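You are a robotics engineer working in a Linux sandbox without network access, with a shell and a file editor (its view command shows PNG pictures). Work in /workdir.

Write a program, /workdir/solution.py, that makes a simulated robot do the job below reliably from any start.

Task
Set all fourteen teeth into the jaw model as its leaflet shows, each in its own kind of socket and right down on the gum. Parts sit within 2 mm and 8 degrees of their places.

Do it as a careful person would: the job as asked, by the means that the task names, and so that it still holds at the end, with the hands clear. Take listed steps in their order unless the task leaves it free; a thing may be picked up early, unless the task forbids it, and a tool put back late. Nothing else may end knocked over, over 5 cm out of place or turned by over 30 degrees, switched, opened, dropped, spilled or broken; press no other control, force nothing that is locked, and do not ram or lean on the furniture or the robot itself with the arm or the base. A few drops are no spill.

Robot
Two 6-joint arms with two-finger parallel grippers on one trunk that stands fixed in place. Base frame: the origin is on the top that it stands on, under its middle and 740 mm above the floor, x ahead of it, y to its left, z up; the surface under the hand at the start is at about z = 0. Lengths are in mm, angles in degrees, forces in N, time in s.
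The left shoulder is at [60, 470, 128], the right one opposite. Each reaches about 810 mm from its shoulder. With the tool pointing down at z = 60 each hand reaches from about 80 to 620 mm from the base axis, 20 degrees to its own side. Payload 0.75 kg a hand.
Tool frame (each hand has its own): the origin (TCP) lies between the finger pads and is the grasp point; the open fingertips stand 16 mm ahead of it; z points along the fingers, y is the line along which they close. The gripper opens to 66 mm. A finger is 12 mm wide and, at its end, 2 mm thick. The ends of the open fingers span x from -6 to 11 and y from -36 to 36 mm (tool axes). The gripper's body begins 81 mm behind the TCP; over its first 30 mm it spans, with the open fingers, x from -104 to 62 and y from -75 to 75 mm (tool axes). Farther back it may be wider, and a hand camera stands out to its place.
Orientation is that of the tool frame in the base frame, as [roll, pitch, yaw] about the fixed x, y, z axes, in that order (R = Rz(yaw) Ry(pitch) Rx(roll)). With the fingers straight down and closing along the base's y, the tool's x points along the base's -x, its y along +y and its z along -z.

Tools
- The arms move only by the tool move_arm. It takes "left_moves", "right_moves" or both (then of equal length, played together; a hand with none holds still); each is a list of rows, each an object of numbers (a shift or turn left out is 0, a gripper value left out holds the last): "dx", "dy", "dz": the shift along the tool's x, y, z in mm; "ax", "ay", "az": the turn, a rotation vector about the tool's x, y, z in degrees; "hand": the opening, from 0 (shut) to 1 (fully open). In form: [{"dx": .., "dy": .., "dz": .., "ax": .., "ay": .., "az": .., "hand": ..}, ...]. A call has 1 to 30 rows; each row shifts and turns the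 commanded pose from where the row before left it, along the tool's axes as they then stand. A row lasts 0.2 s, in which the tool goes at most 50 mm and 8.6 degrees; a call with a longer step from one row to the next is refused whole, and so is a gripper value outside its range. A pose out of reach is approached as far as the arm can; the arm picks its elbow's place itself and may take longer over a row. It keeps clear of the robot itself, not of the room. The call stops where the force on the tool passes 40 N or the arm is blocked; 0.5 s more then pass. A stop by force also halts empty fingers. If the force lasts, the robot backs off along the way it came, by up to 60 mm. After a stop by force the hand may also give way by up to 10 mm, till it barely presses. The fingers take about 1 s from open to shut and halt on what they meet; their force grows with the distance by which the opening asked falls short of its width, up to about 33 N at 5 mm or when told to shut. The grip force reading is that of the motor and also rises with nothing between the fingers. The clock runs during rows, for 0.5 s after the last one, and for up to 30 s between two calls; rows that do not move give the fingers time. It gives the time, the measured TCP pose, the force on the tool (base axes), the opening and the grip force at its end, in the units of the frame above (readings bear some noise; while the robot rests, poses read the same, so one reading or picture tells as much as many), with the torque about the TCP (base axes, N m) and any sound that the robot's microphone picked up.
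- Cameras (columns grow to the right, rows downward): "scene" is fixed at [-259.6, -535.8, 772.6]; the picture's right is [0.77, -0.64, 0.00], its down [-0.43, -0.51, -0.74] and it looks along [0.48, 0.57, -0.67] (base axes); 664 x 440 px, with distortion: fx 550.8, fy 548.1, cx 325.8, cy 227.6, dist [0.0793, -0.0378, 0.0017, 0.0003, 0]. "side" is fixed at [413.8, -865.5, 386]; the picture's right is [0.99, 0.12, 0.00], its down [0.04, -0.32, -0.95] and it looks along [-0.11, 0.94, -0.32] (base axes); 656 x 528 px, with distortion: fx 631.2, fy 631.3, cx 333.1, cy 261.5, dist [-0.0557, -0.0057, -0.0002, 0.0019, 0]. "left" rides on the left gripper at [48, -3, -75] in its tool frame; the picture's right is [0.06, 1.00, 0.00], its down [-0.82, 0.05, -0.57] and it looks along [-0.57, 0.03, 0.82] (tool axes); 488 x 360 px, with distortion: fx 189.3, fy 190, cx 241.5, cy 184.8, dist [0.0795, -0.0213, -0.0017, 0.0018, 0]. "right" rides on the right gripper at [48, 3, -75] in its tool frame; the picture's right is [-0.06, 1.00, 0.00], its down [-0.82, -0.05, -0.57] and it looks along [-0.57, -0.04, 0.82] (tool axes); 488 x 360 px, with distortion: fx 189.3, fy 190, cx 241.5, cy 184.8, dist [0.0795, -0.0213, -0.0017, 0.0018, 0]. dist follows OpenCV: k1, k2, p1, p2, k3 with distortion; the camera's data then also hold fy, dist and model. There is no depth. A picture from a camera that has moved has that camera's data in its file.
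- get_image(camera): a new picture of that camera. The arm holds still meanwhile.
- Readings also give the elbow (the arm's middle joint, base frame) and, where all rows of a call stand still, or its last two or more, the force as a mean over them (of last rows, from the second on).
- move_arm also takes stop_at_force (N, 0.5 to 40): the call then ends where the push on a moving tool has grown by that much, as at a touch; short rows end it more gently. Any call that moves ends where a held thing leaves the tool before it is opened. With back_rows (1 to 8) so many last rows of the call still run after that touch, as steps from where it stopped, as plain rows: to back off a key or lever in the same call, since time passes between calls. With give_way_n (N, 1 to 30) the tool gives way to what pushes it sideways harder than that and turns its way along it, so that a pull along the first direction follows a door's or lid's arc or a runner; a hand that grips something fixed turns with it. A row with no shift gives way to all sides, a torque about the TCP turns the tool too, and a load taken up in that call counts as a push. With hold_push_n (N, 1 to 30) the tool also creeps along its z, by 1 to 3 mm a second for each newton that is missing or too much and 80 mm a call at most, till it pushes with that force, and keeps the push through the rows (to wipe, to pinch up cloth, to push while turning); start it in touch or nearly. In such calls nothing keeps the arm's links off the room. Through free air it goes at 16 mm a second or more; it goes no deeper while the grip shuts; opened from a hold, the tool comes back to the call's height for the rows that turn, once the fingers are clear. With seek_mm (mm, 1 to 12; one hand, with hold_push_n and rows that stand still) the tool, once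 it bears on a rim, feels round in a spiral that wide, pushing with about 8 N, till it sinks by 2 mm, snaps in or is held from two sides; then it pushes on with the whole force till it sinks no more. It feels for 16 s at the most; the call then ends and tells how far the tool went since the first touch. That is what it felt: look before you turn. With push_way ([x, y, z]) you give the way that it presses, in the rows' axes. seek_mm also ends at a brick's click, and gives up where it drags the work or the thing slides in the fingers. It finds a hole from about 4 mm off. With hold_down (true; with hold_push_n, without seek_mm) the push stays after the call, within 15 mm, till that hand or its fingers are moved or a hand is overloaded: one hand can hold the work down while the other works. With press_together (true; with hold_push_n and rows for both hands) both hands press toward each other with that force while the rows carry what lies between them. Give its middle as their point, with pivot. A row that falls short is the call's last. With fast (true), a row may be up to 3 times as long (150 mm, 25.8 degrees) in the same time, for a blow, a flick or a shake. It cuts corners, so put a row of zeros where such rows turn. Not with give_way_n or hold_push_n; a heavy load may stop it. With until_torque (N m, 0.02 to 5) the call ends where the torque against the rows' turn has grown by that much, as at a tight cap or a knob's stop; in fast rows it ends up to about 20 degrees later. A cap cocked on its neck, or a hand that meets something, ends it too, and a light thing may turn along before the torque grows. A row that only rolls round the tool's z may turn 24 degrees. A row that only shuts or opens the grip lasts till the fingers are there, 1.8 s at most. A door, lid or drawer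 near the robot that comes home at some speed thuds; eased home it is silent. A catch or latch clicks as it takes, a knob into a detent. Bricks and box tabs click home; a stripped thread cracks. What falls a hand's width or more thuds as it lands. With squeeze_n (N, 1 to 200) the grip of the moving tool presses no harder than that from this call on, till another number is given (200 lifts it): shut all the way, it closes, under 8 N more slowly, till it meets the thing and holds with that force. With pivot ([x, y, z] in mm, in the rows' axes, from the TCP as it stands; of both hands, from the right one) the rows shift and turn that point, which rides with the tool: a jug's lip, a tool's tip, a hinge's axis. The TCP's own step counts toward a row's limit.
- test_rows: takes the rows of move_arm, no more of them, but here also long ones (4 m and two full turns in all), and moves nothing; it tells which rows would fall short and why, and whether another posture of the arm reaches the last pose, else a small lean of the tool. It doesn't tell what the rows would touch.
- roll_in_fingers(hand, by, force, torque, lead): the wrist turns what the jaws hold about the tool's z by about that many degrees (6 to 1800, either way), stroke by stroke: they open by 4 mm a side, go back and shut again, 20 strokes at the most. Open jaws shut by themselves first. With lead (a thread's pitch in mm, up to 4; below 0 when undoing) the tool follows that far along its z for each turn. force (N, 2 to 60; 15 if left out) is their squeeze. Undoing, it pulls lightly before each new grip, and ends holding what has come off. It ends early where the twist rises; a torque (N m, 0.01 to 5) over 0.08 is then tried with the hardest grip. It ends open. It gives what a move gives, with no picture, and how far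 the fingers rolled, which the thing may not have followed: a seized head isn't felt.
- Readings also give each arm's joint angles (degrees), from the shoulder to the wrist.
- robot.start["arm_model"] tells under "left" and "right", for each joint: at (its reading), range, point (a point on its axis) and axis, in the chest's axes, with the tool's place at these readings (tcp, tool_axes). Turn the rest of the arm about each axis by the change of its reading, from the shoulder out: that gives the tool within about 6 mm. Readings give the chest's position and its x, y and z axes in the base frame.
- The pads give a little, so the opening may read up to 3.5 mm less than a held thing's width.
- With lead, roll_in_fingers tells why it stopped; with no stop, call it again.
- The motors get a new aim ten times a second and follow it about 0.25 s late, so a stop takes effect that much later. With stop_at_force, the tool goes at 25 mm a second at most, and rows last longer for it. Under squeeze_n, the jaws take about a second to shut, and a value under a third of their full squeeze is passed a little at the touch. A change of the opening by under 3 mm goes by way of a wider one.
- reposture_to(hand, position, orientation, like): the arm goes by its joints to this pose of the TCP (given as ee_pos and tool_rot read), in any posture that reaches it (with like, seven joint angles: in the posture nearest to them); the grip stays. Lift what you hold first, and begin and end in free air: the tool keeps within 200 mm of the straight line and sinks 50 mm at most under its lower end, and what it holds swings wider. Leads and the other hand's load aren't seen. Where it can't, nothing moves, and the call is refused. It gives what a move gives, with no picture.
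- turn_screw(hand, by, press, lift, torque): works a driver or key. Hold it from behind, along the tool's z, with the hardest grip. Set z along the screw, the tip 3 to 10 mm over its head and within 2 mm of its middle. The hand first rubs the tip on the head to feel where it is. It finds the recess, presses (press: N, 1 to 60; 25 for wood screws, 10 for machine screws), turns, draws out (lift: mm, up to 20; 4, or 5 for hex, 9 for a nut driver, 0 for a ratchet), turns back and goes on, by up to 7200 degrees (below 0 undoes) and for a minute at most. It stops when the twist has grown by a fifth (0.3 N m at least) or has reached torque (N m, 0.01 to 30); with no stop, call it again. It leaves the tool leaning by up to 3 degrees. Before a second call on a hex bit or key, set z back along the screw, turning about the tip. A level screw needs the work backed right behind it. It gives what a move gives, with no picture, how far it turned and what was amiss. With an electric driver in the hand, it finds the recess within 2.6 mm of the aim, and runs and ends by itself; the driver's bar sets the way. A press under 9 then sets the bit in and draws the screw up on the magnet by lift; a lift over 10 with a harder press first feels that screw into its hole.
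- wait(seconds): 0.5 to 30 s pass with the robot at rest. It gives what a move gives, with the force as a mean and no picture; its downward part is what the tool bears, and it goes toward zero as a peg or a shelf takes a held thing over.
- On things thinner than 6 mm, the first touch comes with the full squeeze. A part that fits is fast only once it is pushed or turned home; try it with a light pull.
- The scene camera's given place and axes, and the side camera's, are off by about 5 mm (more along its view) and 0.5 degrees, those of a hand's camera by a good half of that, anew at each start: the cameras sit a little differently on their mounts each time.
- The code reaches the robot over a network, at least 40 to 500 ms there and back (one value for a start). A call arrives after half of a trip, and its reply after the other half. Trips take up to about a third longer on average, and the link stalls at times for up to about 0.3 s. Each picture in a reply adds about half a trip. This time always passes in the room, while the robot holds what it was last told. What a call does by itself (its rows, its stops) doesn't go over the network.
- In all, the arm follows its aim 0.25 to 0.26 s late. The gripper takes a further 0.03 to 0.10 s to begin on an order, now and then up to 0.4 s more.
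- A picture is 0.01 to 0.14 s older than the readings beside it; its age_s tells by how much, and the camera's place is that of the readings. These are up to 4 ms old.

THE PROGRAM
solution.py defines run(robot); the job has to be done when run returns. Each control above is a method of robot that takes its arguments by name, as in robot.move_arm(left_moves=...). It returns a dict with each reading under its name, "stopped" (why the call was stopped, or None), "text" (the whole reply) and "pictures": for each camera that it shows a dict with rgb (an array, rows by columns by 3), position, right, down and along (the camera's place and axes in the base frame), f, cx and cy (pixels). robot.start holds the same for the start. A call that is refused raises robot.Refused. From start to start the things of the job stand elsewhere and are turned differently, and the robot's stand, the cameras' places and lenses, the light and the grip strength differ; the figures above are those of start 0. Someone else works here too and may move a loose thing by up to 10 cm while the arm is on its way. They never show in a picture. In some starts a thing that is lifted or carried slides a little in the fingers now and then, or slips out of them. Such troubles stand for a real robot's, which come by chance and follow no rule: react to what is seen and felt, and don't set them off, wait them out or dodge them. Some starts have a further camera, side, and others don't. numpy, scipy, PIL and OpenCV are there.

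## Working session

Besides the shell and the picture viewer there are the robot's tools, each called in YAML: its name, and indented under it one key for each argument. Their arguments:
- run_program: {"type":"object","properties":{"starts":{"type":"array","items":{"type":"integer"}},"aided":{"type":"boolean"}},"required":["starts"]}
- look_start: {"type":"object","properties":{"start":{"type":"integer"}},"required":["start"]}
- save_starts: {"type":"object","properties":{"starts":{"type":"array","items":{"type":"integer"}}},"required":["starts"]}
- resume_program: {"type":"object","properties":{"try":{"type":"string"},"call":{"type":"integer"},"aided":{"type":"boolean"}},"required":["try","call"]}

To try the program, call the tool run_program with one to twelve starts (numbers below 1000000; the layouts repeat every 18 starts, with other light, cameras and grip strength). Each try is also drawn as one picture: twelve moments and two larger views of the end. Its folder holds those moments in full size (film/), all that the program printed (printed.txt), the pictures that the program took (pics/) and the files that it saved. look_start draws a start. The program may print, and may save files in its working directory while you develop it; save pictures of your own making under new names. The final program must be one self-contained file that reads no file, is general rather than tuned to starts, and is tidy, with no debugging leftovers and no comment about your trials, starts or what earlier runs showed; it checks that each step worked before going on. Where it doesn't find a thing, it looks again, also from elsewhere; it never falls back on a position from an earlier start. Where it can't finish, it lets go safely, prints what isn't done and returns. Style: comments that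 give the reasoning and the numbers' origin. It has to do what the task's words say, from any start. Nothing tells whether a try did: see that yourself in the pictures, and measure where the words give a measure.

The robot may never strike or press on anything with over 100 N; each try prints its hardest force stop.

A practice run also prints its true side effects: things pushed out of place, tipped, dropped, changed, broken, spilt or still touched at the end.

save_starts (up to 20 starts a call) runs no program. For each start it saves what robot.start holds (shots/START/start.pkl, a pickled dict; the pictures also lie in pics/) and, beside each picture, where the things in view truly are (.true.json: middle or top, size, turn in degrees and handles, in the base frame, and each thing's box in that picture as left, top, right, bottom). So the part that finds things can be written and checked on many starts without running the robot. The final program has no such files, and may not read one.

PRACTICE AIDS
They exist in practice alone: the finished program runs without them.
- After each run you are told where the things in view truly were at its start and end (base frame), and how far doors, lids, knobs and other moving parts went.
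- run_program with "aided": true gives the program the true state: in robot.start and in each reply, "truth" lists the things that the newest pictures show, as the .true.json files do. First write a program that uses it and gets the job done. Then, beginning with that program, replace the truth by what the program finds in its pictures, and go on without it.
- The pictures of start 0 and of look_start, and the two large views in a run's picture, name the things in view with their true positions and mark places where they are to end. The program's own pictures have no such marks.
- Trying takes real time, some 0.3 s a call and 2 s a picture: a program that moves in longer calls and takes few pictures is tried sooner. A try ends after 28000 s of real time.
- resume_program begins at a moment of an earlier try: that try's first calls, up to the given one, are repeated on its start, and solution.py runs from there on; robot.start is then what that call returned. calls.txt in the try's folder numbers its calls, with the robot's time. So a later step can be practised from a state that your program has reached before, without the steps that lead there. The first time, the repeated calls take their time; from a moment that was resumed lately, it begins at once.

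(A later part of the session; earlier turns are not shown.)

run_program:
  starts: [4,5,13]
  aided: true

```text
start 4: the program ran to its end; ended at 471 s after 228 calls; force stops 0; side effects: none; picture: runs/011_start4/film.png
truly, at the start (base frame, mm): jaw model base middle [304.0, -8.0, 19.0], turned -92.0 degrees; incisor tooth middle [172.0, -168.0, 23.0], turned 146.0 degrees; incisor tooth middle [430.0, -104.0, 23.0], turned -112.0 degrees; canine tooth middle [246.0, -303.0, 25.0], turned 37.0 degrees; premolar tooth middle [169.0, 249.0, 21.0], turned -155.0 degrees; premolar tooth middle [461.0, 268.0, 21.0], turned 171.0 degrees; molar tooth middle [146.0, 52.0, 21.0], turned 160.0 degrees; molar tooth middle [302.0, 306.0, 21.0], turned 174.0 degrees; incisor tooth middle [328.0, -290.0, 23.0], turned 152.0 degrees; incisor tooth middle [367.0, 323.0, 23.0], turned 33.0 degrees; canine tooth middle [437.0, -161.0, 25.0], turned -62.0 degrees; premolar tooth middle [104.0, -41.0, 21.0], turned -8.0 degrees; premolar tooth middle [448.0, -24.0, 21.0], turned 169.0 degrees; molar tooth middle [468.0, -211.0, 21.0], turned -130.0 degrees; molar tooth middle [446.0, 139.0, 21.0], turned -156.0 degrees; tooth rack middle [310.0, -190.0, 11.0], turned -90.0 degrees
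truly, at the end (base frame, mm): jaw model base middle [303.0, -9.0, 19.0], turned -91.0 degrees; incisor tooth middle [246.0, -33.0, 42.0], turned 119.0 degrees; incisor tooth middle [430.0, -104.0, 23.0], turned -112.0 degrees; canine tooth middle [246.0, -303.0, 25.0], turned 37.0 degrees; premolar tooth middle [276.0, 45.0, 40.0], turned 31.0 degrees; premolar tooth middle [461.0, 268.0, 21.0], turned 171.0 degrees; molar tooth middle [146.0, 52.0, 21.0], turned 160.0 degrees; molar tooth middle [321.0, 62.0, 40.0], turned -168.0 degrees; incisor tooth middle [328.0, -290.0, 23.0], turned 152.0 degrees; incisor tooth middle [367.0, 323.0, 23.0], turned 33.0 degrees; canine tooth middle [437.0, -161.0, 25.0], turned -62.0 degrees; premolar tooth middle [104.0, -41.0, 21.0], turned -8.0 degrees; premolar tooth middle [448.0, -24.0, 21.0], turned 169.0 degrees; molar tooth middle [468.0, -211.0, 21.0], turned -130.0 degrees; molar tooth middle [446.0, 139.0, 21.0], turned -156.0 degrees; cooling fan middle [245.0, -405.0, 30.0], turned 0.0 degrees
1114431017 [  2.84  -0.47 -16.83   0.38  -2.69   1.33] [0.24 0.26 0.57 0.55 0.45 1.35]
===== right incisor [172.0, -168.0, 23.0] 146.0
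look 0.94 [-1.32 -2.54  1.34 -0.43  0.19 -0.25] [0.19 0.19 0.62 0.35 0.33 1.3 ]
 down [-0.65 -0.36 -0.42  0.07 -0.15 -0.17]
around 0.86 [ 0.66 -0.4  -0.08  0.09  0.15  0.45] [0.13 0.13 0.36 0.28 0.26 0.9 ]
inhand 0.87 [-0.03  0.39  0.28 -0.44 -0.67 -0.23] 15.2 ([169.0, -168.0, 107.0], 146.0, 1)
inhand 0.89 [ 0.04  0.11  0.31 -1.24 -1.14 -0.37] 15.2 ([245.0, -32.0, 65.0], 118.0, 0)
jaw 0.85 127 [ 0.56 -0.21  0.65 -0.46 -0.27  0.13]
  try [ 2.33 -0.21] 1.5 -> [ 3.3  -1.18  0.2   1.73] 12.7 [ 3.75 -1.89 -0.09] [ 4.71 -2.63 -0.08]
inhand 0.88 [ 0.51  0.82 -0.04  0.5  -2.47 -3.79] 15.2 ([245.0, -25.0, 72.0], 119.0, 3)
  try [-0.01  0.15] 1.7 -> [-0.1  -0.24 -4.58  1.37] 10.9 None None
  try [-0.44  1.22] 1.3 -> [-0.39  0.23 -5.51  0.96] 6.0 None None
  try [ 2.25 -2.  ] 1.4 -> [ 1.52 -1.52 -1.64  1.64] 10.9 [ 3.49  0.19 -6.43] None
inhand 0.76 [-2.05  0.43  0.21 -1.4   3.33 -6.34] 15.2 ([244.0, -25.0, 66.0], 122.0, 15)
jaw 0.87 141 [-0.21  0.22 -0.27 -0.12  0.08 -0.01]
  try [2.22 2.43] -2.9 -> [ 1.7  -0.2  -6.94 -3.  ] 4.8 None None
  try [1.89 2.5 ] 2.7 -> [ 1.8  -0.34 -4.67  2.58] 6.1 None None
  try [-1.83  2.46] 2.3 -> [-1.73  1.44 -1.    2.47] 12.6 [ 0.87  0.75 -1.7 ] [ 1.61  1.74 -5.55]
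inhand 0.88 [-6.82  1.02  1.76  0.61 16.5  -3.02] 15.2 ([244.0, -30.0, 67.0], 125.0, 14)
  try [ 1.68 -0.1 ] -1.6 -> [ 2.87 -1.28 -0.28 -1.5 ] 11.4 [ 4.07 -2.22 -0.38] [ 5.08 -2.41 -0.56]
inhand 0.85 [-6.3   1.68  2.13  2.   15.37 -2.45] 15.2 ([244.0, -23.0, 73.0], 118.0, 1)
jaw 0.86 163 [-1.96  1.91 -0.26  0.28 -0.37  0.99]
  try [1.57 2.2 ] -1.4 -> [-0.54  0.83 -8.62 -1.4 ] 2.6 None None
  try [ 0.2 -0.3] 2.6 -> [ 0.02  0.64 -5.98  2.55] 6.3 None None
  try [-2.39  1.21] 0.7 -> [-0.5   0.9  -7.67  0.72] 3.4 None None
  try [-2.45  1.14] -2.9 -> [-0.39  0.9  -7.71 -2.56] 4.3 None None
inhand 0.83 [-6.53  1.27  2.76  1.45 16.47 -2.16] 15.2 ([244.0, -34.0, 63.0], 118.0, 2)
jaw 0.86 139 [-0.21  0.1   0.24  0.26 -0.28  0.23]
  try [0. 0.] 0.0 -> [ 0.18 -0.29 -3.45 -0.04] 11.4 [ -0.54   0.82 -12.17] None
after ([246.0, -34.0, 42.0], 119.0, 0)
seat 0.9730172832944493 [ -0.65  -0.5  -17.76   0.01   0.56  -0.49] [0.31 0.28 0.93 0.65 0.67 1.43]
press [ 0.63  0.33 -2.26 -0.34  0.1  -0.19] [ 1.3 -0.3 21.8] 
after push ([246.0, -33.0, 42.0], 119.0, 0)
seat 0.7986948225206351 [ -0.71  -0.82 -15.88   0.01   1.66  -0.15] [0.29 0.37 0.92 0.66 0.6  1.53]

start 5: the program ran to its end; ended at 208 s after 104 calls; force stops 0; side effects: jaw canine l3 is still touched; picture: runs/011_start5/film.png
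truly, at the start (base frame, mm): jaw model base middle [303.0, 10.0, 19.0], turned -90.0 degrees; incisor tooth middle [345.0, -332.0, 23.0], turned 115.0 degrees; incisor tooth middle [119.0, -66.0, 23.0], turned 24.0 degrees; canine tooth middle [146.0, 57.0, 25.0], turned 121.0 degrees; premolar tooth middle [138.0, 153.0, 21.0], turned 107.0 degrees; premolar tooth middle [471.0, 172.0, 21.0], turned 129.0 degrees; molar tooth middle [455.0, 245.0, 21.0], turned -70.0 degrees; molar tooth middle [454.0, -40.0, 21.0], turned 157.0 degrees; incisor tooth middle [444.0, -104.0, 23.0], turned 80.0 degrees; incisor tooth middle [367.0, 377.0, 23.0], turned 75.0 degrees; canine tooth middle [182.0, -97.0, 25.0], turned -151.0 degrees; premolar tooth middle [326.0, -291.0, 21.0], turned 162.0 degrees; premolar tooth middle [449.0, 40.0, 21.0], turned -178.0 degrees; molar tooth middle [413.0, -283.0, 21.0], turned 66.0 degrees; molar tooth middle [447.0, 110.0, 21.0], turned 119.0 degrees; driver module middle [355.0, -405.0, 21.0], turned 0.0 degrees
truly, at the end (base frame, mm): jaw model base middle [302.0, 12.0, 19.0], turned -90.0 degrees; incisor tooth middle [345.0, -332.0, 23.0], turned 115.0 degrees; incisor tooth middle [119.0, -66.0, 23.0], turned 24.0 degrees; canine tooth middle [145.0, 58.0, 106.0], turned 121.0 degrees; premolar tooth middle [274.0, 66.0, 40.0], turned -148.0 degrees; premolar tooth middle [471.0, 172.0, 21.0], turned 129.0 degrees; molar tooth middle [455.0, 245.0, 21.0], turned -70.0 degrees; molar tooth middle [454.0, -40.0, 21.0], turned 157.0 degrees; incisor tooth middle [444.0, -104.0, 23.0], turned 80.0 degrees; incisor tooth middle [367.0, 377.0, 23.0], turned 75.0 degrees; canine tooth middle [182.0, -97.0, 25.0], turned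 -151.0 degrees; premolar tooth middle [326.0, -291.0, 21.0], turned 162.0 degrees; premolar tooth middle [449.0, 40.0, 21.0], turned -178.0 degrees; molar tooth middle [413.0, -283.0, 21.0], turned 66.0 degrees; molar tooth middle [447.0, 110.0, 21.0], turned 119.0 degrees; cooling fan middle [245.0, -405.0, 30.0], turned 0.0 degrees
0.48 0.29 0.38 1.04]
 down [ 0.14  0.47 -0.56 -0.22  0.21  0.13]
around 0.96 [-0.29  0.55  0.26  0.27  0.43  0.79] [0.12 0.11 0.24 0.24 0.27 0.75]
inhand 0.9 [-0.27 -0.35  1.42  0.03  0.35 -0.34] 21.3 ([139.0, 154.0, 105.0], 107.0, 0)
inhand 0.88 [-0.24 -0.46  1.09 -0.01 -0.12  0.22] 21.3 ([275.0, 63.0, 65.0], -148.0, 0)
jaw 0.9 181 [-0.34  0.12  0.43 -0.02 -0.33 -0.03]
  try [ 0.71 -1.2 ] -2.8 -> [-0.61 -0.09 -6.87 -2.13] 6.0 None None
  try [-2.51  1.63] 2.5 -> [ -0.96  -0.21 -10.11   2.07] 2.2 None None
  try [0.55 1.19] 0.3 -> [-0.55  0.25 -9.41  0.47] 2.2 None None
  try [2.26 1.64] -3.0 -> [ 3.05  2.56  1.06 -3.03] 17.9 [3.   4.92 1.1 ] [2.82 5.51 1.02]
inhand 0.92 [-0.15 -0.56  1.06 -0.19 -0.41  0.42] 21.3 ([275.0, 58.0, 70.0], -151.0, 1)
jaw 0.89 221 [ 0.29  0.09 -0.12 -0.08  0.05  0.08]
  try [ 1.86 -2.43] 1.4 -> [-0.49 -0.6  -7.79  1.31] 2.4 None None
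  try [-1.69  1.89] 0.2 -> [-1.05 -0.12 -7.75  0.2 ] 1.3 None None
  try [-1.04 -0.4 ] -2.8 -> [-1.15 -0.28 -4.17 -2.19] 8.0 None None
  try [-1.95  0.89] 0.9 -> [-3.33  0.73  0.22  0.8 ] 17.0 [ -1.6   -1.25 -13.16] None
inhand 0.88 [-0.17 -0.51  1.29 -0.19  0.1  -0.06] 21.3 ([275.0, 65.0, 55.0], -148.0, 2)
jaw 0.89 157 [-0.54 -1.15 -0.2   0.06  0.05 -0.38]
  try [ 0.6 -0.6] 3.0 -> [-0.96 -0.42 -8.14  2.61] 2.7 None None
  try [2.5  0.96] 0.9 -> [2.9  2.53 1.41 0.61] 19.5 [2.84 2.65 1.33] [2.23 2.61 1.12]
inhand 0.9 [ 0.64 -0.87  1.35 -0.89 -1.84  0.29] 21.3 ([272.0, 63.0, 69.0], -147.0, 3)
  try [ 0.98 -0.58] -2.2 -> [-1.11 -0.28 -6.85 -1.74] 5.2 None None
  try [1.15 0.13] -1.1 -> [-1.1  -0.7  -8.69 -1.12] 2.7 None None
inhand 0.86 [ 0.56 -0.83  1.25 -0.77 -1.67  0.22] 21.3 ([274.0, 67.0, 60.0], -150.0, 1)
jaw 0.89 161 [-0.06 -0.88 -0.03  0.07  0.04  0.06]
  try [-0.  0.] 0.0 -> [-1.07 -0.2  -8.65 -0.16] 2.8 None None
after ([274.0, 66.0, 40.0], -148.0, 0)
seat 0.8795671537784894 [ -1.85  -0.21 -16.33  -0.09   2.45   0.35] [0.28 0.26 0.58 0.55 0.53 1.4 ]
press [ 0.11 -0.87 -2.37  0.36  0.26  0.19] [ 1.9 -2.6 20.7] 
after push ([274.0, 66.0, 40.0], -148.0, 0)
seat 0.8892938438389623 [ -1.67   0.03 -16.58  -0.2    1.83   1.14] [0.31 0.32 0.63 0.68 0.61 1.46]
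===== left canine [146.0, 57.0, 25.0] 121.0
look 0.98 [-0.38 -0.07  1.37 -0.07  0.26 -0.08] [0.18 0.16 0.54 0.31 0.36 1.21]
 down [ 1.14 -0.15 -1.17 -0.06  0.28 -0.07]
around 0.93 [ 1.57 -0.04 -1.18 -0.36 -0.61  0.39] [0.13 0.12 0.3  0.27 0.28 0.89]
inhand 0.94 [-0.7   0.18  0.76  0.52  0.93 -0.65] 18.6 ([145.0, 58.0, 106.0], 121.0, 1)
no way 2

start 13: the program ran to its end; ended at 429 s after 213 calls; force stops 0; side effects: none; picture: runs/011_start13/film.png
truly, at the start (base frame, mm): jaw model base middle [304.0, 5.0, 19.0], turned -87.0 degrees; incisor tooth middle [418.0, -274.0, 23.0], turned 57.0 degrees; incisor tooth middle [165.0, -47.0, 23.0], turned 112.0 degrees; canine tooth middle [443.0, 28.0, 25.0], turned -90.0 degrees; premolar tooth middle [442.0, 151.0, 21.0], turned 165.0 degrees; premolar tooth middle [474.0, -22.0, 21.0], turned -108.0 degrees; molar tooth middle [146.0, 116.0, 21.0], turned -173.0 degrees; molar tooth middle [57.0, 105.0, 21.0], turned -115.0 degrees; incisor tooth middle [182.0, -211.0, 23.0], turned 8.0 degrees; incisor tooth middle [442.0, 85.0, 23.0], turned -164.0 degrees; canine tooth middle [123.0, -27.0, 25.0], turned 136.0 degrees; premolar tooth middle [146.0, -256.0, 21.0], turned 104.0 degrees; premolar tooth middle [346.0, 304.0, 21.0], turned 131.0 degrees; molar tooth middle [104.0, -156.0, 21.0], turned -100.0 degrees; molar tooth middle [153.0, 52.0, 21.0], turned 64.0 degrees; tooth rack middle [310.0, -190.0, 11.0], turned -90.0 degrees
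truly, at the end (base frame, mm): jaw model base middle [304.0, 6.0, 19.0], turned -85.0 degrees; incisor tooth middle [418.0, -274.0, 23.0], turned 57.0 degrees; incisor tooth middle [165.0, -47.0, 23.0], turned 112.0 degrees; canine tooth middle [443.0, 28.0, 25.0], turned -90.0 degrees; premolar tooth middle [442.0, 151.0, 21.0], turned 165.0 degrees; premolar tooth middle [474.0, -22.0, 21.0], turned -108.0 degrees; molar tooth middle [348.0, 80.0, 49.0], turned -36.0 degrees; molar tooth middle [57.0, 105.0, 21.0], turned -115.0 degrees; incisor tooth middle [249.0, -24.0, 42.0], turned 124.0 degrees; incisor tooth middle [442.0, 85.0, 23.0], turned -164.0 degrees; canine tooth middle [123.0, -27.0, 25.0], turned 136.0 degrees; premolar tooth middle [146.0, -256.0, 21.0], turned 104.0 degrees; premolar tooth middle [301.0, 76.0, 46.0], turned -164.0 degrees; molar tooth middle [104.0, -156.0, 21.0], turned -100.0 degrees; molar tooth middle [153.0, 52.0, 21.0], turned 64.0 degrees; cooling fan middle [245.0, -405.0, 30.0], turned 0.0 degrees
 [182.0, -211.0, 23.0] 8.0
look 0.91 [ 0.59 -0.14  0.52 -0.05  0.46 -0.27] [0.24 0.18 0.6  0.39 0.35 1.46]
 down [-0.44 -0.58 -0.1   0.15  0.35 -0.1 ]
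around 0.89 [-0.42 -0.7  -0.96 -0.1   0.22  1.55] [0.18 0.12 0.34 0.29 0.33 1.04]
inhand 0.91 [ 0.51  0.27  1.15 -0.36 -0.47 -0.38] 15.2 ([165.0, -47.0, 23.0], 112.0, 0)
inhand 0.92 [ 0.84  0.08  1.8  -0.69 -0.41 -1.35] 15.2 ([248.0, -22.0, 66.0], 121.0, 1)
jaw 0.83 119 [ 0.97 -0.85  0.44 -0.2  -0.09  1.58]
  try [ 2.33 -0.21] 1.5 -> [ 1.69 -1.11  0.21  1.6 ] 13.8 [ 2.33 -2.2  -0.  ] [ 1.99 -1.93 -1.64]
inhand 0.91 [ 1.27  0.34  3.02 -0.34 -2.9  -1.44] 15.2 ([248.0, -20.0, 72.0], 125.0, 2)
  try [-0.01  0.15] 1.7 -> [ -2.24  -0.18 -11.08   1.41] 1.4 None None
  try [-0.44  1.22] 1.3 -> [-2.31  0.3  -8.81  0.93] 1.6 None None
  try [ 2.25 -2.  ] 1.4 -> [ 2.16 -3.54 -0.44  1.21] 15.9 [ 3.2  -4.29 -0.87] [ 3.08 -3.65 -1.69]
inhand 0.81 [ 0.55  0.49  4.05  0.5  -1.25 -1.  ] 15.5 ([249.0, -18.0, 69.0], 126.0, 2)
jaw 0.84 126 [-0.5  -0.14 -0.42 -0.12  0.31 -0.12]
  try [2.22 2.43] -2.9 -> [ 2.48  0.57 -0.29 -3.11] 14.7 [ 3.59 -0.93 -0.71] [ 2.32  0.32 -1.33]
inhand 0.9 [ 1.12  0.52  5.5   0.24 -3.29 -1.19] 15.5 ([246.0, -22.0, 68.0], 121.0, 1)
  try [1.89 2.5 ] 2.7 -> [2.32 0.4  0.14 2.71] 16.3 [ 2.79  0.01 -0.03] [ 0.5  -0.26 -2.09]
inhand 0.86 [  3.44   0.53   7.87   0.46 -10.71  -2.65] 15.5 ([247.0, -23.0, 68.0], 126.0, 6)
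  try [-1.83  2.46] 2.3 -> [ -2.15  -0.29 -10.36   1.82] 3.3 None None
  try [ 1.68 -0.1 ] -1.6 -> [ -0.95  -0.79 -10.39  -1.75] 6.2 None None
inhand 0.8 [ 2.44  0.91  8.23  1.47 -7.3  -1.08] 15.5 ([248.0, -21.0, 55.0], 124.0, 6)
jaw 0.79 95 [ 0.04 -0.36  0.36  0.21  0.01  0.04]
  try [1.57 2.2 ] -1.4 -> [ -1.96   0.35 -11.84  -1.56] 4.3 None None
  try [ 0.2 -0.3] 2.6 -> [ -0.92  -0.04 -11.3    2.46] 6.6 None None
  try [-2.39  1.21] 0.7 -> [ -2.46   0.71 -11.62   0.79] 2.9 None None
  try [-2.45  1.14] -2.9 -> [ -2.56   0.74 -11.81  -2.38] 5.2 None None
inhand 0.8 [ 2.94  0.56  8.74  0.42 -7.77  0.35] 15.5 ([249.0, -24.0, 55.0], 122.0, 0)
jaw 0.81 95 [-0.78  0.82 -0.15 -0.07  0.23  0.32]
  try [0. 0.] 0.0 -> [ -1.07  -0.6  -11.27   0.05] 4.8 None None
after ([249.0, -24.0, 42.0], 124.0, 0)
seat 0.8616387431719057 [ -1.11   0.16 -16.95   0.23   0.38  -0.3 ] [0.21 0.29 0.57 0.6  0.47 1.31]
press [-0.51  1.58 -1.3  -0.63  0.13 -0.21] [ 1.8  2.4 17.2] 
after push ([249.0, -24.0, 42.0], 124.0, 0)
seat 0.9065976888444701 [ -2.45  -0.02 -16.59  -0.04   2.37  -0.25] [0.28 0.29 0.93 0.51 0.52 1.46]
```

```bash
cd /workdir; ls; wc -l src/*; cat src/a_head.py src/b_picture.py
```

```text
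G.pkl
G2.pkl
__pycache__
an1.py
an2.py
cal.pkl
cal1.py
cal1b.py
cal2.py
cal3.py
calb.pkl
dev.py
expbase.py
fing.pkl
fing.py
g.npy
g2.npy
jawfit.py
kin.py
pics
rec.py
runs
shots
solution.py
src
start0
t1.py
tools.py
toothfit.py
toothfit2.py
tv.pkl
v
  131 src/a_head.py
  140 src/b_picture.py
  178 src/c_shapes.py
   43 src/d_find.py
  114 src/e_arm.py
   30 src/f_calib.py
  636 total
"""Set the fourteen teeth into the jaw model, in the order of its leaflet.

The readings of the arms are millimetres and degrees off, so everything that
has to fit is measured with the hand cameras, by laying the outlines of known
shapes (jaw, teeth, fingers) over the edges in a picture.

Lengths are in mm and angles in degrees. A pose is a 4 x 4 matrix; unless
said otherwise it is given in the base frame, whose z = 0 is the table.
"""
import itertools

import cv2
import numpy as np
from scipy.interpolate import CubicSpline, PchipInterpolator
from scipy.optimize import least_squares
from scipy.spatial.transform import Rotation


class Trouble(Exception):
    """A step did not work; the caller looks again and tries anew."""


# ---------------------------------------------------------------- geometry

def pose(shift=(0, 0, 0), turn=(0, 0, 0)):
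    """The pose with this origin, turned by this rotation vector."""
    result = np.eye(4)
    result[:3, :3] = cv2.Rodrigues(np.radians(np.array(turn, float)))[0]
    result[:3, 3] = shift
    return result


def on_table(x, y, yaw=0, z=0):
    return pose((x, y, z), (0, 0, yaw))


def inverse(frame):
    result = np.eye(4)
    result[:3, :3] = frame[:3, :3].T
    result[:3, 3] = -frame[:3, 3] @ frame[:3, :3]
    return result


def carry(frame, points):
    """Points given in a frame's own axes, as seen from outside."""
    return np.asarray(points, float) @ frame[:3, :3].T + frame[:3, 3]


def shifted(frame, by):
    return pose(by) @ frame


def offset(start, end):
    """Shift and rotation vector from one pose to another, in the first one's axes."""
    step = inverse(start) @ end
    return np.r_[step[:3, 3], np.degrees(cv2.Rodrigues(step[:3, :3])[0].ravel())]


def unit(vectors):
    return vectors / (np.linalg.norm(vectors, axis=-1, keepdims=True) + 1e-12)


def grid(*axes):
    """All combinations of the given coordinates, one point to a row."""
    return np.stack(np.meshgrid(*axes, indexing="ij"), -1).reshape(-1, len(axes)).astype(float)


def tool_pose(place, yaw=0, tilt=0, roll=0):
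    """Fingers down, then turned about the vertical, the tool's y and its x.

    A positive tilt raises the camera's side of the hand."""
    return (pose(place, (0, 0, yaw)) @ pose(turn=(0, 180 + tilt, 0))
            @ pose(turn=(roll, 0, 0)))


# -------------------------------------------------------------- kinematics

# Link lengths and joint ranges are those of the robot's arm model. The ranges
# are narrowed: near a stretched elbow or a straight wrist a small step of the
# tool is a large one of the joints, and their friction spoils it.
SHOULDER = {"left": np.array([60, 470, 128.0]), "right": np.array([60, -470, 128.0])}
UPPER_ARM, FOREARM, WRIST_TO_TCP = np.hypot(300, 60), 300.0, 199.7
ELBOW_BEND = np.degrees(np.arctan2(60, 300))
JOINT_LOW = np.array([-150, -95, 36, -110, 18, -168])
JOINT_HIGH = np.array([150, 66, 165, 110, 120, 168])


def about_z(angle):
    c, s = np.cos(np.radians(angle)), np.sin(np.radians(angle))
    return np.array([[c, -s, 0], [s, c, 0], [0, 0, 1]])


def about_y(angle):
    c, s = np.cos(np.radians(angle)), np.sin(np.radians(angle))
    return np.array([[c, 0, s], [0, 1, 0], [-s, 0, c]])


def elbow_at(side, joints):
    return SHOULDER[side] + UPPER_ARM * about_z(joints[0]) @ about_y(joints[1] + ELBOW_BEND)[:, 2]


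def forward(side, joints):
    """The tool's pose at these six joint angles."""
    forearm = about_z(joints[0]) @ about_y(joints[1] + joints[2])
    tool = np.eye(4)
    tool[:3, :3] = forearm @ about_z(joints[3]) @ about_y(joints[4]) @ about_z(joints[5])
    tool[:3, 3] = elbow_at(side, joints) + FOREARM * forearm[:, 2] + WRIST_TO_TCP * tool[:3, 2]
    return tool


def solve_joints(side, tool):
    """The elbow-up joint angles for a tool pose; a stretched arm if it is too far."""
    wrist = tool[:3, 3] - WRIST_TO_TCP * tool[:3, 2] - SHOULDER[side]
    span = np.linalg.norm(wrist)
    squares = UPPER_ARM ** 2 - FOREARM ** 2
    cosines = [wrist[2] / span, (span ** 2 + squares) / (2 * UPPER_ARM * span),
               (span ** 2 - squares) / (2 * FOREARM * span)]
    slope, at_shoulder, at_wrist = np.degrees(np.arccos(np.clip(cosines, -1, 1)))
    waist = np.degrees(np.arctan2(wrist[1], wrist[0]))
    shoulder = slope - at_shoulder - ELBOW_BEND
    hand = (about_z(waist) @ about_y(slope + at_wrist)).T @ tool[:3, :3]
    hand_angles = np.degrees([np.arctan2(hand[1, 2], hand[0, 2]),
                              np.arccos(np.clip(hand[2, 2], -1, 1)),
                              np.arctan2(hand[2, 1], -hand[2, 0])])
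    return np.r_[waist, shoulder, slope + at_wrist - shoulder, hand_angles]


def in_range(joints):
    return bool(np.all(joints >= JOINT_LOW) and np.all(joints <= JOINT_HIGH))


# ---------------------------------------------------------------- pictures

def stated_camera(data):
    axes = np.array([data["right"], data["down"], data["along"]]).T
    camera = pose(data["position"])
    camera[:3, :3] = Rotation.from_matrix(axes).as_matrix()
    return camera


class Picture:
    """An image, its camera's pose and a mask of the pixels that nothing hides."""

    def __init__(self, data, camera):
        self.rgb = data["rgb"].astype(np.float32)
        self.camera = camera
        self.focal = np.array([data["f"], data["fy"]])
        self.centre = np.array([data["cx"], data["cy"]])
        self.distortion = np.array(data["dist"], float)
        self.unmask()

    def unmask(self):
        self.clear = np.zeros(self.rgb.shape[:2], np.uint8)
        self.clear[3:-3, 3:-3] = 1

    def project(self, points):
        """Pixels of points in the base frame (OpenCV's lens model)."""
        local = (points - self.camera[:3, 3]) @ self.camera[:3, :3]
        depth = np.maximum(local[..., 2], 1.0)
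        x, y = local[..., 0] / depth, local[..., 1] / depth
        k1, k2, p1, p2 = self.distortion[:4]
        # The polynomial folds back outside the picture, so it is held there.
        r2 = np.minimum(x * x + y * y, 3.0)
        radial = 1 + k1 * r2 + k2 * r2 * r2
        xc, yc = np.clip(x, -2, 2), np.clip(y, -2, 2)
        bent = np.stack([x * radial + 2 * p1 * xc * yc + p2 * (r2 + 2 * xc * xc),
                         y * radial + 2 * p2 * xc * yc + p1 * (r2 + 2 * yc * yc)], -1)
        return bent * self.focal + self.centre

    def at_height(self, pixels, height):
        """Where the rays of these pixels meet a level plane."""
        matrix = np.eye(3)
        matrix[[0, 1], [0, 1]], matrix[:2, 2] = self.focal, self.centre
        flat = cv2.undistortPoints(np.array(pixels, float).reshape(-1, 1, 2),
                                   matrix, self.distortion)[:, 0]
        rays = np.c_[flat, np.ones(len(flat))] @ self.camera[:3, :3].T
        eye = self.camera[:3, 3]
        return eye + rays * ((height - eye[2]) / np.minimum(rays[:, 2:], -1e-3))

    def shows(self, pixels):
        column = np.clip(pixels[..., 0].round(), 0, self.clear.shape[1] - 1).astype(int)
        row = np.clip(pixels[..., 1].round(), 0, self.clear.shape[0] - 1).astype(int)
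        return self.clear[row, column] > 0

    def hide(self, points, margin=3):
        """Mask out the convex thing with these corner points."""
        pixels = np.clip(self.project(points), -3000, 3000).round().astype(np.int32)
        hull = cv2.convexHull(pixels)
        cv2.fillConvexPoly(self.clear, hull, 0)
        cv2.polylines(self.clear, [hull], True, 0, 2 * margin + 1)


def sample(image, pixels):
    """Interpolated values at a two-dimensional array of pixels."""
    pixels = pixels.astype(np.float32)
    return cv2.remap(image, pixels[..., 0], pixels[..., 1], cv2.INTER_LINEAR,
                     borderMode=cv2.BORDER_REPLICATE)


def normals_along(picture, frame, points, tangents, outward):
    """Unit normals, in the picture, of edges that run along the tangents."""
    pixels = picture.project(carry(frame, points))
    along = picture.project(carry(frame, points + 0.1 * tangents)) - pixels
    out = picture.project(carry(frame, points + 0.1 * outward)) - pixels
    normals = unit(along[:, ::-1] * [1, -1])
    return normals * np.sign(np.sum(normals * out, 1, keepdims=True))


def find_edges(picture, pixels, normals, contrast, reach):
    """How far along each normal the best edge lies, and how strong it is.

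    contrast turns colour steps (points x places x RGB) into strengths."""
    steps = np.arange(-reach - 1.5, reach + 1.51, 0.5)
    line = pixels[:, None] + steps[:, None] * normals[:, None]
    aside = (normals[:, ::-1] * [1, -1])[:, None]
    profile = sum(sample(picture.rgb, line + k * aside) for k in (-1, 0, 1)) / 3
    strength = contrast((profile[:, 3:-1] + profile[:, 4:]
                         - profile[:, 1:-3] - profile[:, :-4]) / 2)
    steps = steps[2:-2]
    # Of two like edges the nearer one is taken; a parabola gives the fraction.
    best = np.argmax(strength * np.exp(-0.5 * (steps / reach) ** 2), 1).clip(1, len(steps) - 2)
    rows = np.arange(len(pixels))
    before, peak, after = (strength[rows, best + k] for k in (-1, 0, 1))
    fraction = 0.5 * (before - after) / np.minimum(before - 2 * peak + after, -1e-6)
    return steps[best] + 0.5 * fraction.clip(-1, 1), np.maximum(peak, 0)


class Fit:
    """The pose of a shape whose outline has been laid over a picture's edges.

    spread is how far the guess may be off (one sigma): along and about the
    axes of the pivot frame. reaches are the search widths in pixels, round by
    round. share tells which part of the outline ended on an edge, count how
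    many points that is, and doubt the spread that is left."""

    PIXEL_NOISE = 0.5    # twice the scatter of one point, as neighbours err alike

    def __init__(self, picture, shape, guess, spread, reaches, pivot=None):
        pivot = pose(guess[:3, 3]) if pivot is None else pivot
        local = inverse(pivot) @ guess
        prior = np.diag(1 / np.square(np.array(spread, float)))
        change, information = np.zeros(6), prior
        self.pose, self.share, self.count = guess, 0.0, 0
        for reach in reaches:
            points, normals, contrast = shape.outline(picture, self.pose)
            if len(points) < 8:
                break
            pixels = picture.project(carry(self.pose, points))
            found, strength = find_edges(picture, pixels, normals, contrast, reach)

            def gap(trial):
                moved = carry(pivot @ pose(trial[:3], trial[3:]) @ local, points)
                return found - np.sum((picture.project(moved) - pixels) * normals, 1)

            slopes = np.array([found - gap(change + 0.01 * e) for e in np.eye(6)]).T / 0.01
            trust = np.clip(strength / shape.CLEAR_EDGE, 0, 1) ** 2
            noise = max(self.PIXEL_NOISE, reach / 4)
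            rest = found
            for _ in range(3):      # reweighted least squares with Cauchy weights
                weights = trust / (noise ** 2 + rest ** 2)
                information = slopes.T @ (slopes * weights[:, None]) + prior
                change = change + np.linalg.solve(
                    information, slopes.T @ (weights * rest) - prior @ change)
                rest = gap(change)
            self.pose = pivot @ pose(change[:3], change[3:]) @ local
            hits = np.clip(2 * strength / shape.CLEAR_EDGE, 0, 1) * np.exp(-0.5 * (rest / 0.8) ** 2)
            self.share, self.count = hits.mean(), hits.sum()
        self.change = change
        self.doubt = np.sqrt(np.diag(np.linalg.inv(information)))
```

```bash
cd /workdir; cat src/c_shapes.py src/d_find.py
```

```text
# ------------------------------------------------------------------ shapes
# All measures below were taken from close pictures of the parts themselves.

class Fingers:
    """The two finger wedges in the tool frame, at one opening."""

    CLEAR_EDGE = 20
    TIP = 16.0          # the fingertips stand this far ahead of the TCP
    MIDDLE = 2.5        # and their middle this far toward the camera
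    # One finger, y counted from its gripping face: the edges that the camera
    # sees (far inner edge, end, near outer edge) and the knuckle behind them.
    EDGES = np.array([[[-1.5, 0.1, 16], [-18.1, 4.7, -30]],
                      [[8.4, 0.1, 16], [-1.5, 0.1, 16]],
                      [[8.4, 1.8, 16], [13.6, 13.2, -10]]])
    WEDGE = np.array([[-1.5, 0, 16], [8.4, 0, 16], [8.4, 2, 16], [13.6, 13.2, -10],
                      [-18, 4.7, -30], [21, 29, -45], [-27, 5, -55], [27, 5, -55]])
    KNUCKLE = np.array([[31, 4, -50], [31, 25, -50], [31, 60, -50], [-27, 5, -55],
                        [10, 60, -75], [10, 5, -75]])

    def __init__(self, opening):
        self.opening = opening

    def both(self, points):
        one = points + [0, self.opening / 2, 0]
        return one, one * [1, -1, 1]

    def outline(self, picture, tool):
        parts = [np.linspace(0.08, 0.9, 14), [0.3, 0.5, 0.7], np.linspace(0.1, 0.9, 14)]
        points = np.vstack([a + np.outer(f, b - a) for (a, b), f in zip(self.EDGES, parts)])
        tangents = np.vstack([[b - a] * len(f) for (a, b), f in zip(self.EDGES, parts)])
        outward = points - [2.5, 6, -5]
        mirror = np.array([1, -1, 1])
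        points = np.vstack(self.both(points))
        normals = normals_along(picture, tool, points, unit(np.vstack([tangents, tangents * mirror])),
                                unit(np.vstack([outward, outward * mirror])))
        return points, normals, lambda step: step.mean(2)      # black on anything

    def hide_in(self, picture, tool):
        for part in self.both(self.WEDGE) + self.both(self.KNUCKLE):
            picture.hide(carry(tool, part))


class ToothShape:
    """A kind of tooth: origin under the root, z up, x along the row of teeth.

    The root is a box. The crown is a stack of rounded rectangles
    (superellipses), and a half turn about z leaves the tooth as it was."""

    CLEAR_EDGE = 14
    KNOTS = [0, 0.12, 0.28, 0.45, 0.62, 0.78, 0.9, 1]     # parts of the crown's height

    def __init__(self, name, root, height, along, across, squareness, grip_height):
        self.name, self.root, self.height = name, np.array(root), height
        self.half_width = np.array([max(along), max(across)])
        self.grip_height = grip_height
        levels = np.interp(np.arange(15) / 2, np.arange(8), self.KNOTS)
        angles = np.radians(np.arange(4.5, 360, 9))
        ring = np.c_[np.cos(angles), np.sin(angles)]
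        ring /= np.sum(np.abs(ring) ** squareness, 1, keepdims=True) ** (1 / squareness)
        widths = PchipInterpolator(self.KNOTS, np.c_[along, across])(levels)
        self.crown = np.vstack([np.c_[ring * w, np.full(len(ring), z)] for w, z in
                                zip(widths, root[2] + levels * (height - root[2]))])
        self.box = grid([-root[0], root[0]], [-root[1], root[1]], [0, root[2]])
        self.points = np.vstack([self.crown, self.box])
        self.middle = np.array([0, 0, 0.6 * height])

    def outline(self, picture, frame):
        """The hulls of crown and root, each without what the other one covers."""
        hulls = []
        for points in (self.crown, self.box):
            pixels = picture.project(carry(frame, points)).clip(-500, 1000)
            order = cv2.convexHull(pixels.astype(np.float32), returnPoints=False)[:, 0]
            sides = np.roll(pixels[order], -1, 0) - pixels[order]
            hulls.append((points[order], pixels[order], sides, unit(sides[:, ::-1] * [1, -1])))
        all_points, all_normals = [], []
        for (points, pixels, sides, normals), other in zip(hulls, hulls[::-1]):
            ends = np.r_[0, np.cumsum(np.linalg.norm(sides, axis=1))]
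            places = np.interp(np.arange(0.7, ends[-1], 1.5), ends, np.arange(len(ends)))
            side, part = places.astype(int), (places % 1)[:, None]
            spots = pixels[side] + part * sides[side]
            outside = np.sum((spots[:, None] - other[1]) * other[3], 2).max(1) > 1.2
            keep = outside & picture.shows(spots)
            all_points.append((points[side] + part * (np.roll(points, -1, 0) - points)[side])[keep])
            all_normals.append(normals[side][keep])
        return np.vstack(all_points), np.vstack(all_normals), self.contrast

    @staticmethod
    def contrast(step):
        """Any change of colour counts, hue more than brightness: shadows have no hue."""
        mixed = step @ np.array([[1 / 3, 2, 0.75], [1 / 3, -2, 0.75], [1 / 3, 0, -1.5]], np.float32)
        return np.linalg.norm(mixed, axis=-1)


# root: half sizes and height; along, across: half widths of the crown at KNOTS;
# grip_height: the crown's belly, where its sides are parallel.
MOLAR = ToothShape("molar", (10.75, 7.7, 15.5), 37.8,
                   (12.8, 14.2, 15.1, 15.2, 15.3, 14.9, 12.9, 10.5),
                   (11.6, 13.3, 14.6, 14.7, 14.6, 13.7, 11.8, 9.5), 3.2, 26)
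PREMOLAR = ToothShape("premolar", (5.65, 8.15, 17.0), 40.0,
                      (8.7, 9.5, 9.85, 10.1, 10.05, 9.1, 5.7, 1.7),
                      (10.9, 11.5, 11.6, 11.7, 11.4, 10.0, 8.1, 6.7), 2.37, 26)
CANINE = ToothShape("canine", (5.05, 7.0, 17.0), 47.0,
                    (8.1, 8.8, 9.25, 9.7, 9.4, 6.5, 4.0, 1.6),
                    (9.8, 10.4, 10.4, 9.5, 7.2, 4.8, 3.0, 1.5), 2.32, 25)
INCISOR = ToothShape("incisor", (3.6, 5.7, 16.2), 43.3,
                     (6.0, 6.9, 7.25, 7.6, 7.9, 8.15, 8.15, 7.6),
                     (7.8, 8.5, 8.5, 8.15, 5.9, 4.0, 2.5, 1.25), 2.9, 25)
KINDS = (MOLAR, PREMOLAR, CANINE, INCISOR)      # the leaflet's steps 2 to 5


class JawShape:
    """The jaw model: origin on the table under its middle, y toward the molars."""

    CLEAR_EDGE = 20
    TOP, PLATE = 37.0, 16.3     # heights of the gum and of the black plate under it
    # The sockets of one side from front to back, as the leaflet fills them:
    # kind, x, y and the direction of the row there.
    SOCKETS = ((INCISOR, 8.84, -65.02, 10.7), (INCISOR, 25.46, -58.81, 29.7),
               (CANINE, 40.72, -46.86, 45.4), (PREMOLAR, 53.83, -29.99, 58.1),
               (PREMOLAR, 63.68, -10.51, 68.0), (MOLAR, 71.61, 15.11, 77.5),
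               (MOLAR, 75.85, 46.69, 92.3))
    # At each socket and at the gum's end: the way from the front, and the
    # gum's half width toward the tongue and toward the cheek.
    WAY = (9.0, 27.9, 48.5, 71.2, 94.4, 121.3, 153.3, 173.9)
    INNER = (13.98, 14.71, 15.51, 16.75, 18.01, 19.15, 19.16, 18.58)
    OUTER = (13.74, 14.44, 15.30, 16.47, 17.76, 18.85, 18.82, 19.90)
    END, FILLET, FLARE = 20.6, 2.6, 1.95

    def __init__(self):
        self.sockets = [(kind, on_table(side * x, y, side * yaw, self.TOP))
                        for kind, x, y, yaw in self.SOCKETS for side in (1, -1)]
        # Rims: three points on each side of a socket, half-way down its chamfer.
        rims = []
        for kind, socket in self.sockets:
            for axis, sign, part in itertools.product((0, 1), (1, -1), (-0.5, 0, 0.5)):
                out, along = sign * np.eye(3)[axis], np.eye(3)[1 - axis]
                point = (out + part * along) * (kind.root + 0.1) - [0, 0, 0.5]
                rims.append([carry(socket, point), socket[:3, :3] @ along, socket[:3, :3] @ out])
        self.rims = np.array(rims)
        # Walls: cuts across the gum, from its rounded top edge down to the plate.
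        last = self.sockets[-2][1]
        row = np.array([s[1:3] for s in self.SOCKETS] + [carry(last, (self.END, 0, 0))[:2]])
        way = np.r_[-np.array(self.WAY[::-1]), self.WAY]
        curve = CubicSpline(way, np.c_[np.vstack([row[::-1] * [-1, 1], row]), 0 * way])
        stations = np.linspace(-170, 170, 111)
        self.ridge, tangents = curve(stations) + [0, 0, self.TOP], unit(curve(stations, 1))
        bend = np.radians([90, 67, 45, 22, 0])
        wider = np.r_[self.FILLET * (np.cos(bend) - 1), self.FLARE]
        lower = np.outer(np.r_[self.FILLET * (1 - np.sin(bend)), self.TOP - self.PLATE], [0, 0, 1])
        cuts, axes = [], []
        for sign, widths in ((-1, self.INNER), (1, self.OUTER)):
            half = CubicSpline(way, widths[::-1] + widths)(stations)
            for centre, along, width in zip(self.ridge, tangents, half):
                out = sign * np.array([along[1], -along[0], 0])
                cuts.append(centre + np.outer(width + wider, out) - lower)
                axes.append([along, out])
        for mirror, across in itertools.product(([1, 1, 1], [-1, 1, 1]), np.linspace(-12, 12, 7)):
            corner = carry(last, (self.END, across, 0))
            cuts.append((corner - lower * (np.arange(6) == 5)[:, None]) * mirror)
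            axes.append([last[:3, 1] * mirror, last[:3, 0] * mirror])
        self.cuts, self.cut_axes = np.array(cuts), np.array(axes)

    def outline(self, picture, frame):
        """The gum's silhouette (pink against the rest) and the sockets' dark rims."""
        tangents, outward = self.cut_axes[:, 0], self.cut_axes[:, 1]
        normals = normals_along(picture, frame, self.cuts[:, 2], tangents, outward)
        outermost = np.sum(picture.project(carry(frame, self.cuts)) * normals[:, None], 2).argmax(1)
        points = np.vstack([self.cuts[np.arange(len(self.cuts)), outermost], self.rims[:, 0]])
        normals = normals_along(picture, frame, points, np.vstack([tangents, self.rims[:, 1]]),
                                np.vstack([outward, self.rims[:, 2]]))
        colours = np.array([[-1, 1, 0]] * len(self.cuts) + [[0.6, 0, 0]] * len(self.rims))
        keep = picture.shows(picture.project(carry(frame, points)))
        return points[keep], normals[keep], lambda step: np.sum(step * colours[keep, None], 2)


JAW = JawShape()


# ----------------------------------------------------------- finding things

def best_placement(picture, evidence, height, inside, outside, centre, span, yaws, cell=2.0):
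    """Slide and turn a flat pattern over a level plane; returns score and pose.

    evidence is an image that is 1 where it looks like the thing and 0 where
    not. The pattern's inside points should find it, its outside points not."""
    radius = int(np.linalg.norm(np.vstack([inside, outside])[:, :2], axis=1).max() / cell) + 1
    size = radius + int(span / cell)
    axis = np.arange(-size, size + 1) * cell
    pixels = picture.project(grid(axis + centre[0], axis + centre[1], [height])).reshape(len(axis), -1, 2)
    plan = (sample(evidence.astype(np.float32), pixels) - 0.3) * picture.shows(pixels)
    best = (-np.inf, None)
    for yaw in yaws:
        kernel = np.zeros((2 * radius + 1, 2 * radius + 1), np.float32)
        for points, weight in ((inside, 1.0), (outside, -1.0)):
            cells = (carry(on_table(0, 0, yaw), points)[:, :2] / cell).round().astype(int) + radius
            np.add.at(kernel, tuple(cells.T), weight / len(points))
        scores = cv2.matchTemplate(plan.astype(np.float32), kernel, cv2.TM_CCORR)
        i, j = np.unravel_index(scores.argmax(), scores.shape)
        if scores[i, j] > best[0]:
            best = (scores[i, j], on_table(centre[0] + axis[i + radius], centre[1] + axis[j + radius], yaw))
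    return best


def yaw_of(frame):
    return np.degrees(np.arctan2(frame[1, 0], frame[0, 0]))


def pinkness(picture):
    """1 on the gum: red well over green, without the lack of blue of yellow things."""
    red, green, blue = picture.rgb.transpose(2, 0, 1)
    share = (red - green - np.maximum(green - blue, 0)) / (red + green + 20)
    return np.clip((share - 0.06) / 0.08, 0, 1)


def search_jaw(picture, centre, span, yaws):
    sides = JAW.cuts[:2 * len(JAW.ridge), 0]
    outward = JAW.cut_axes[:, 1]
    return best_placement(picture, pinkness(picture), JAW.TOP, sides - 2 * outward[:len(sides)],
                          JAW.cuts[:, 4] + 11 * outward, centre, span, yaws)
```

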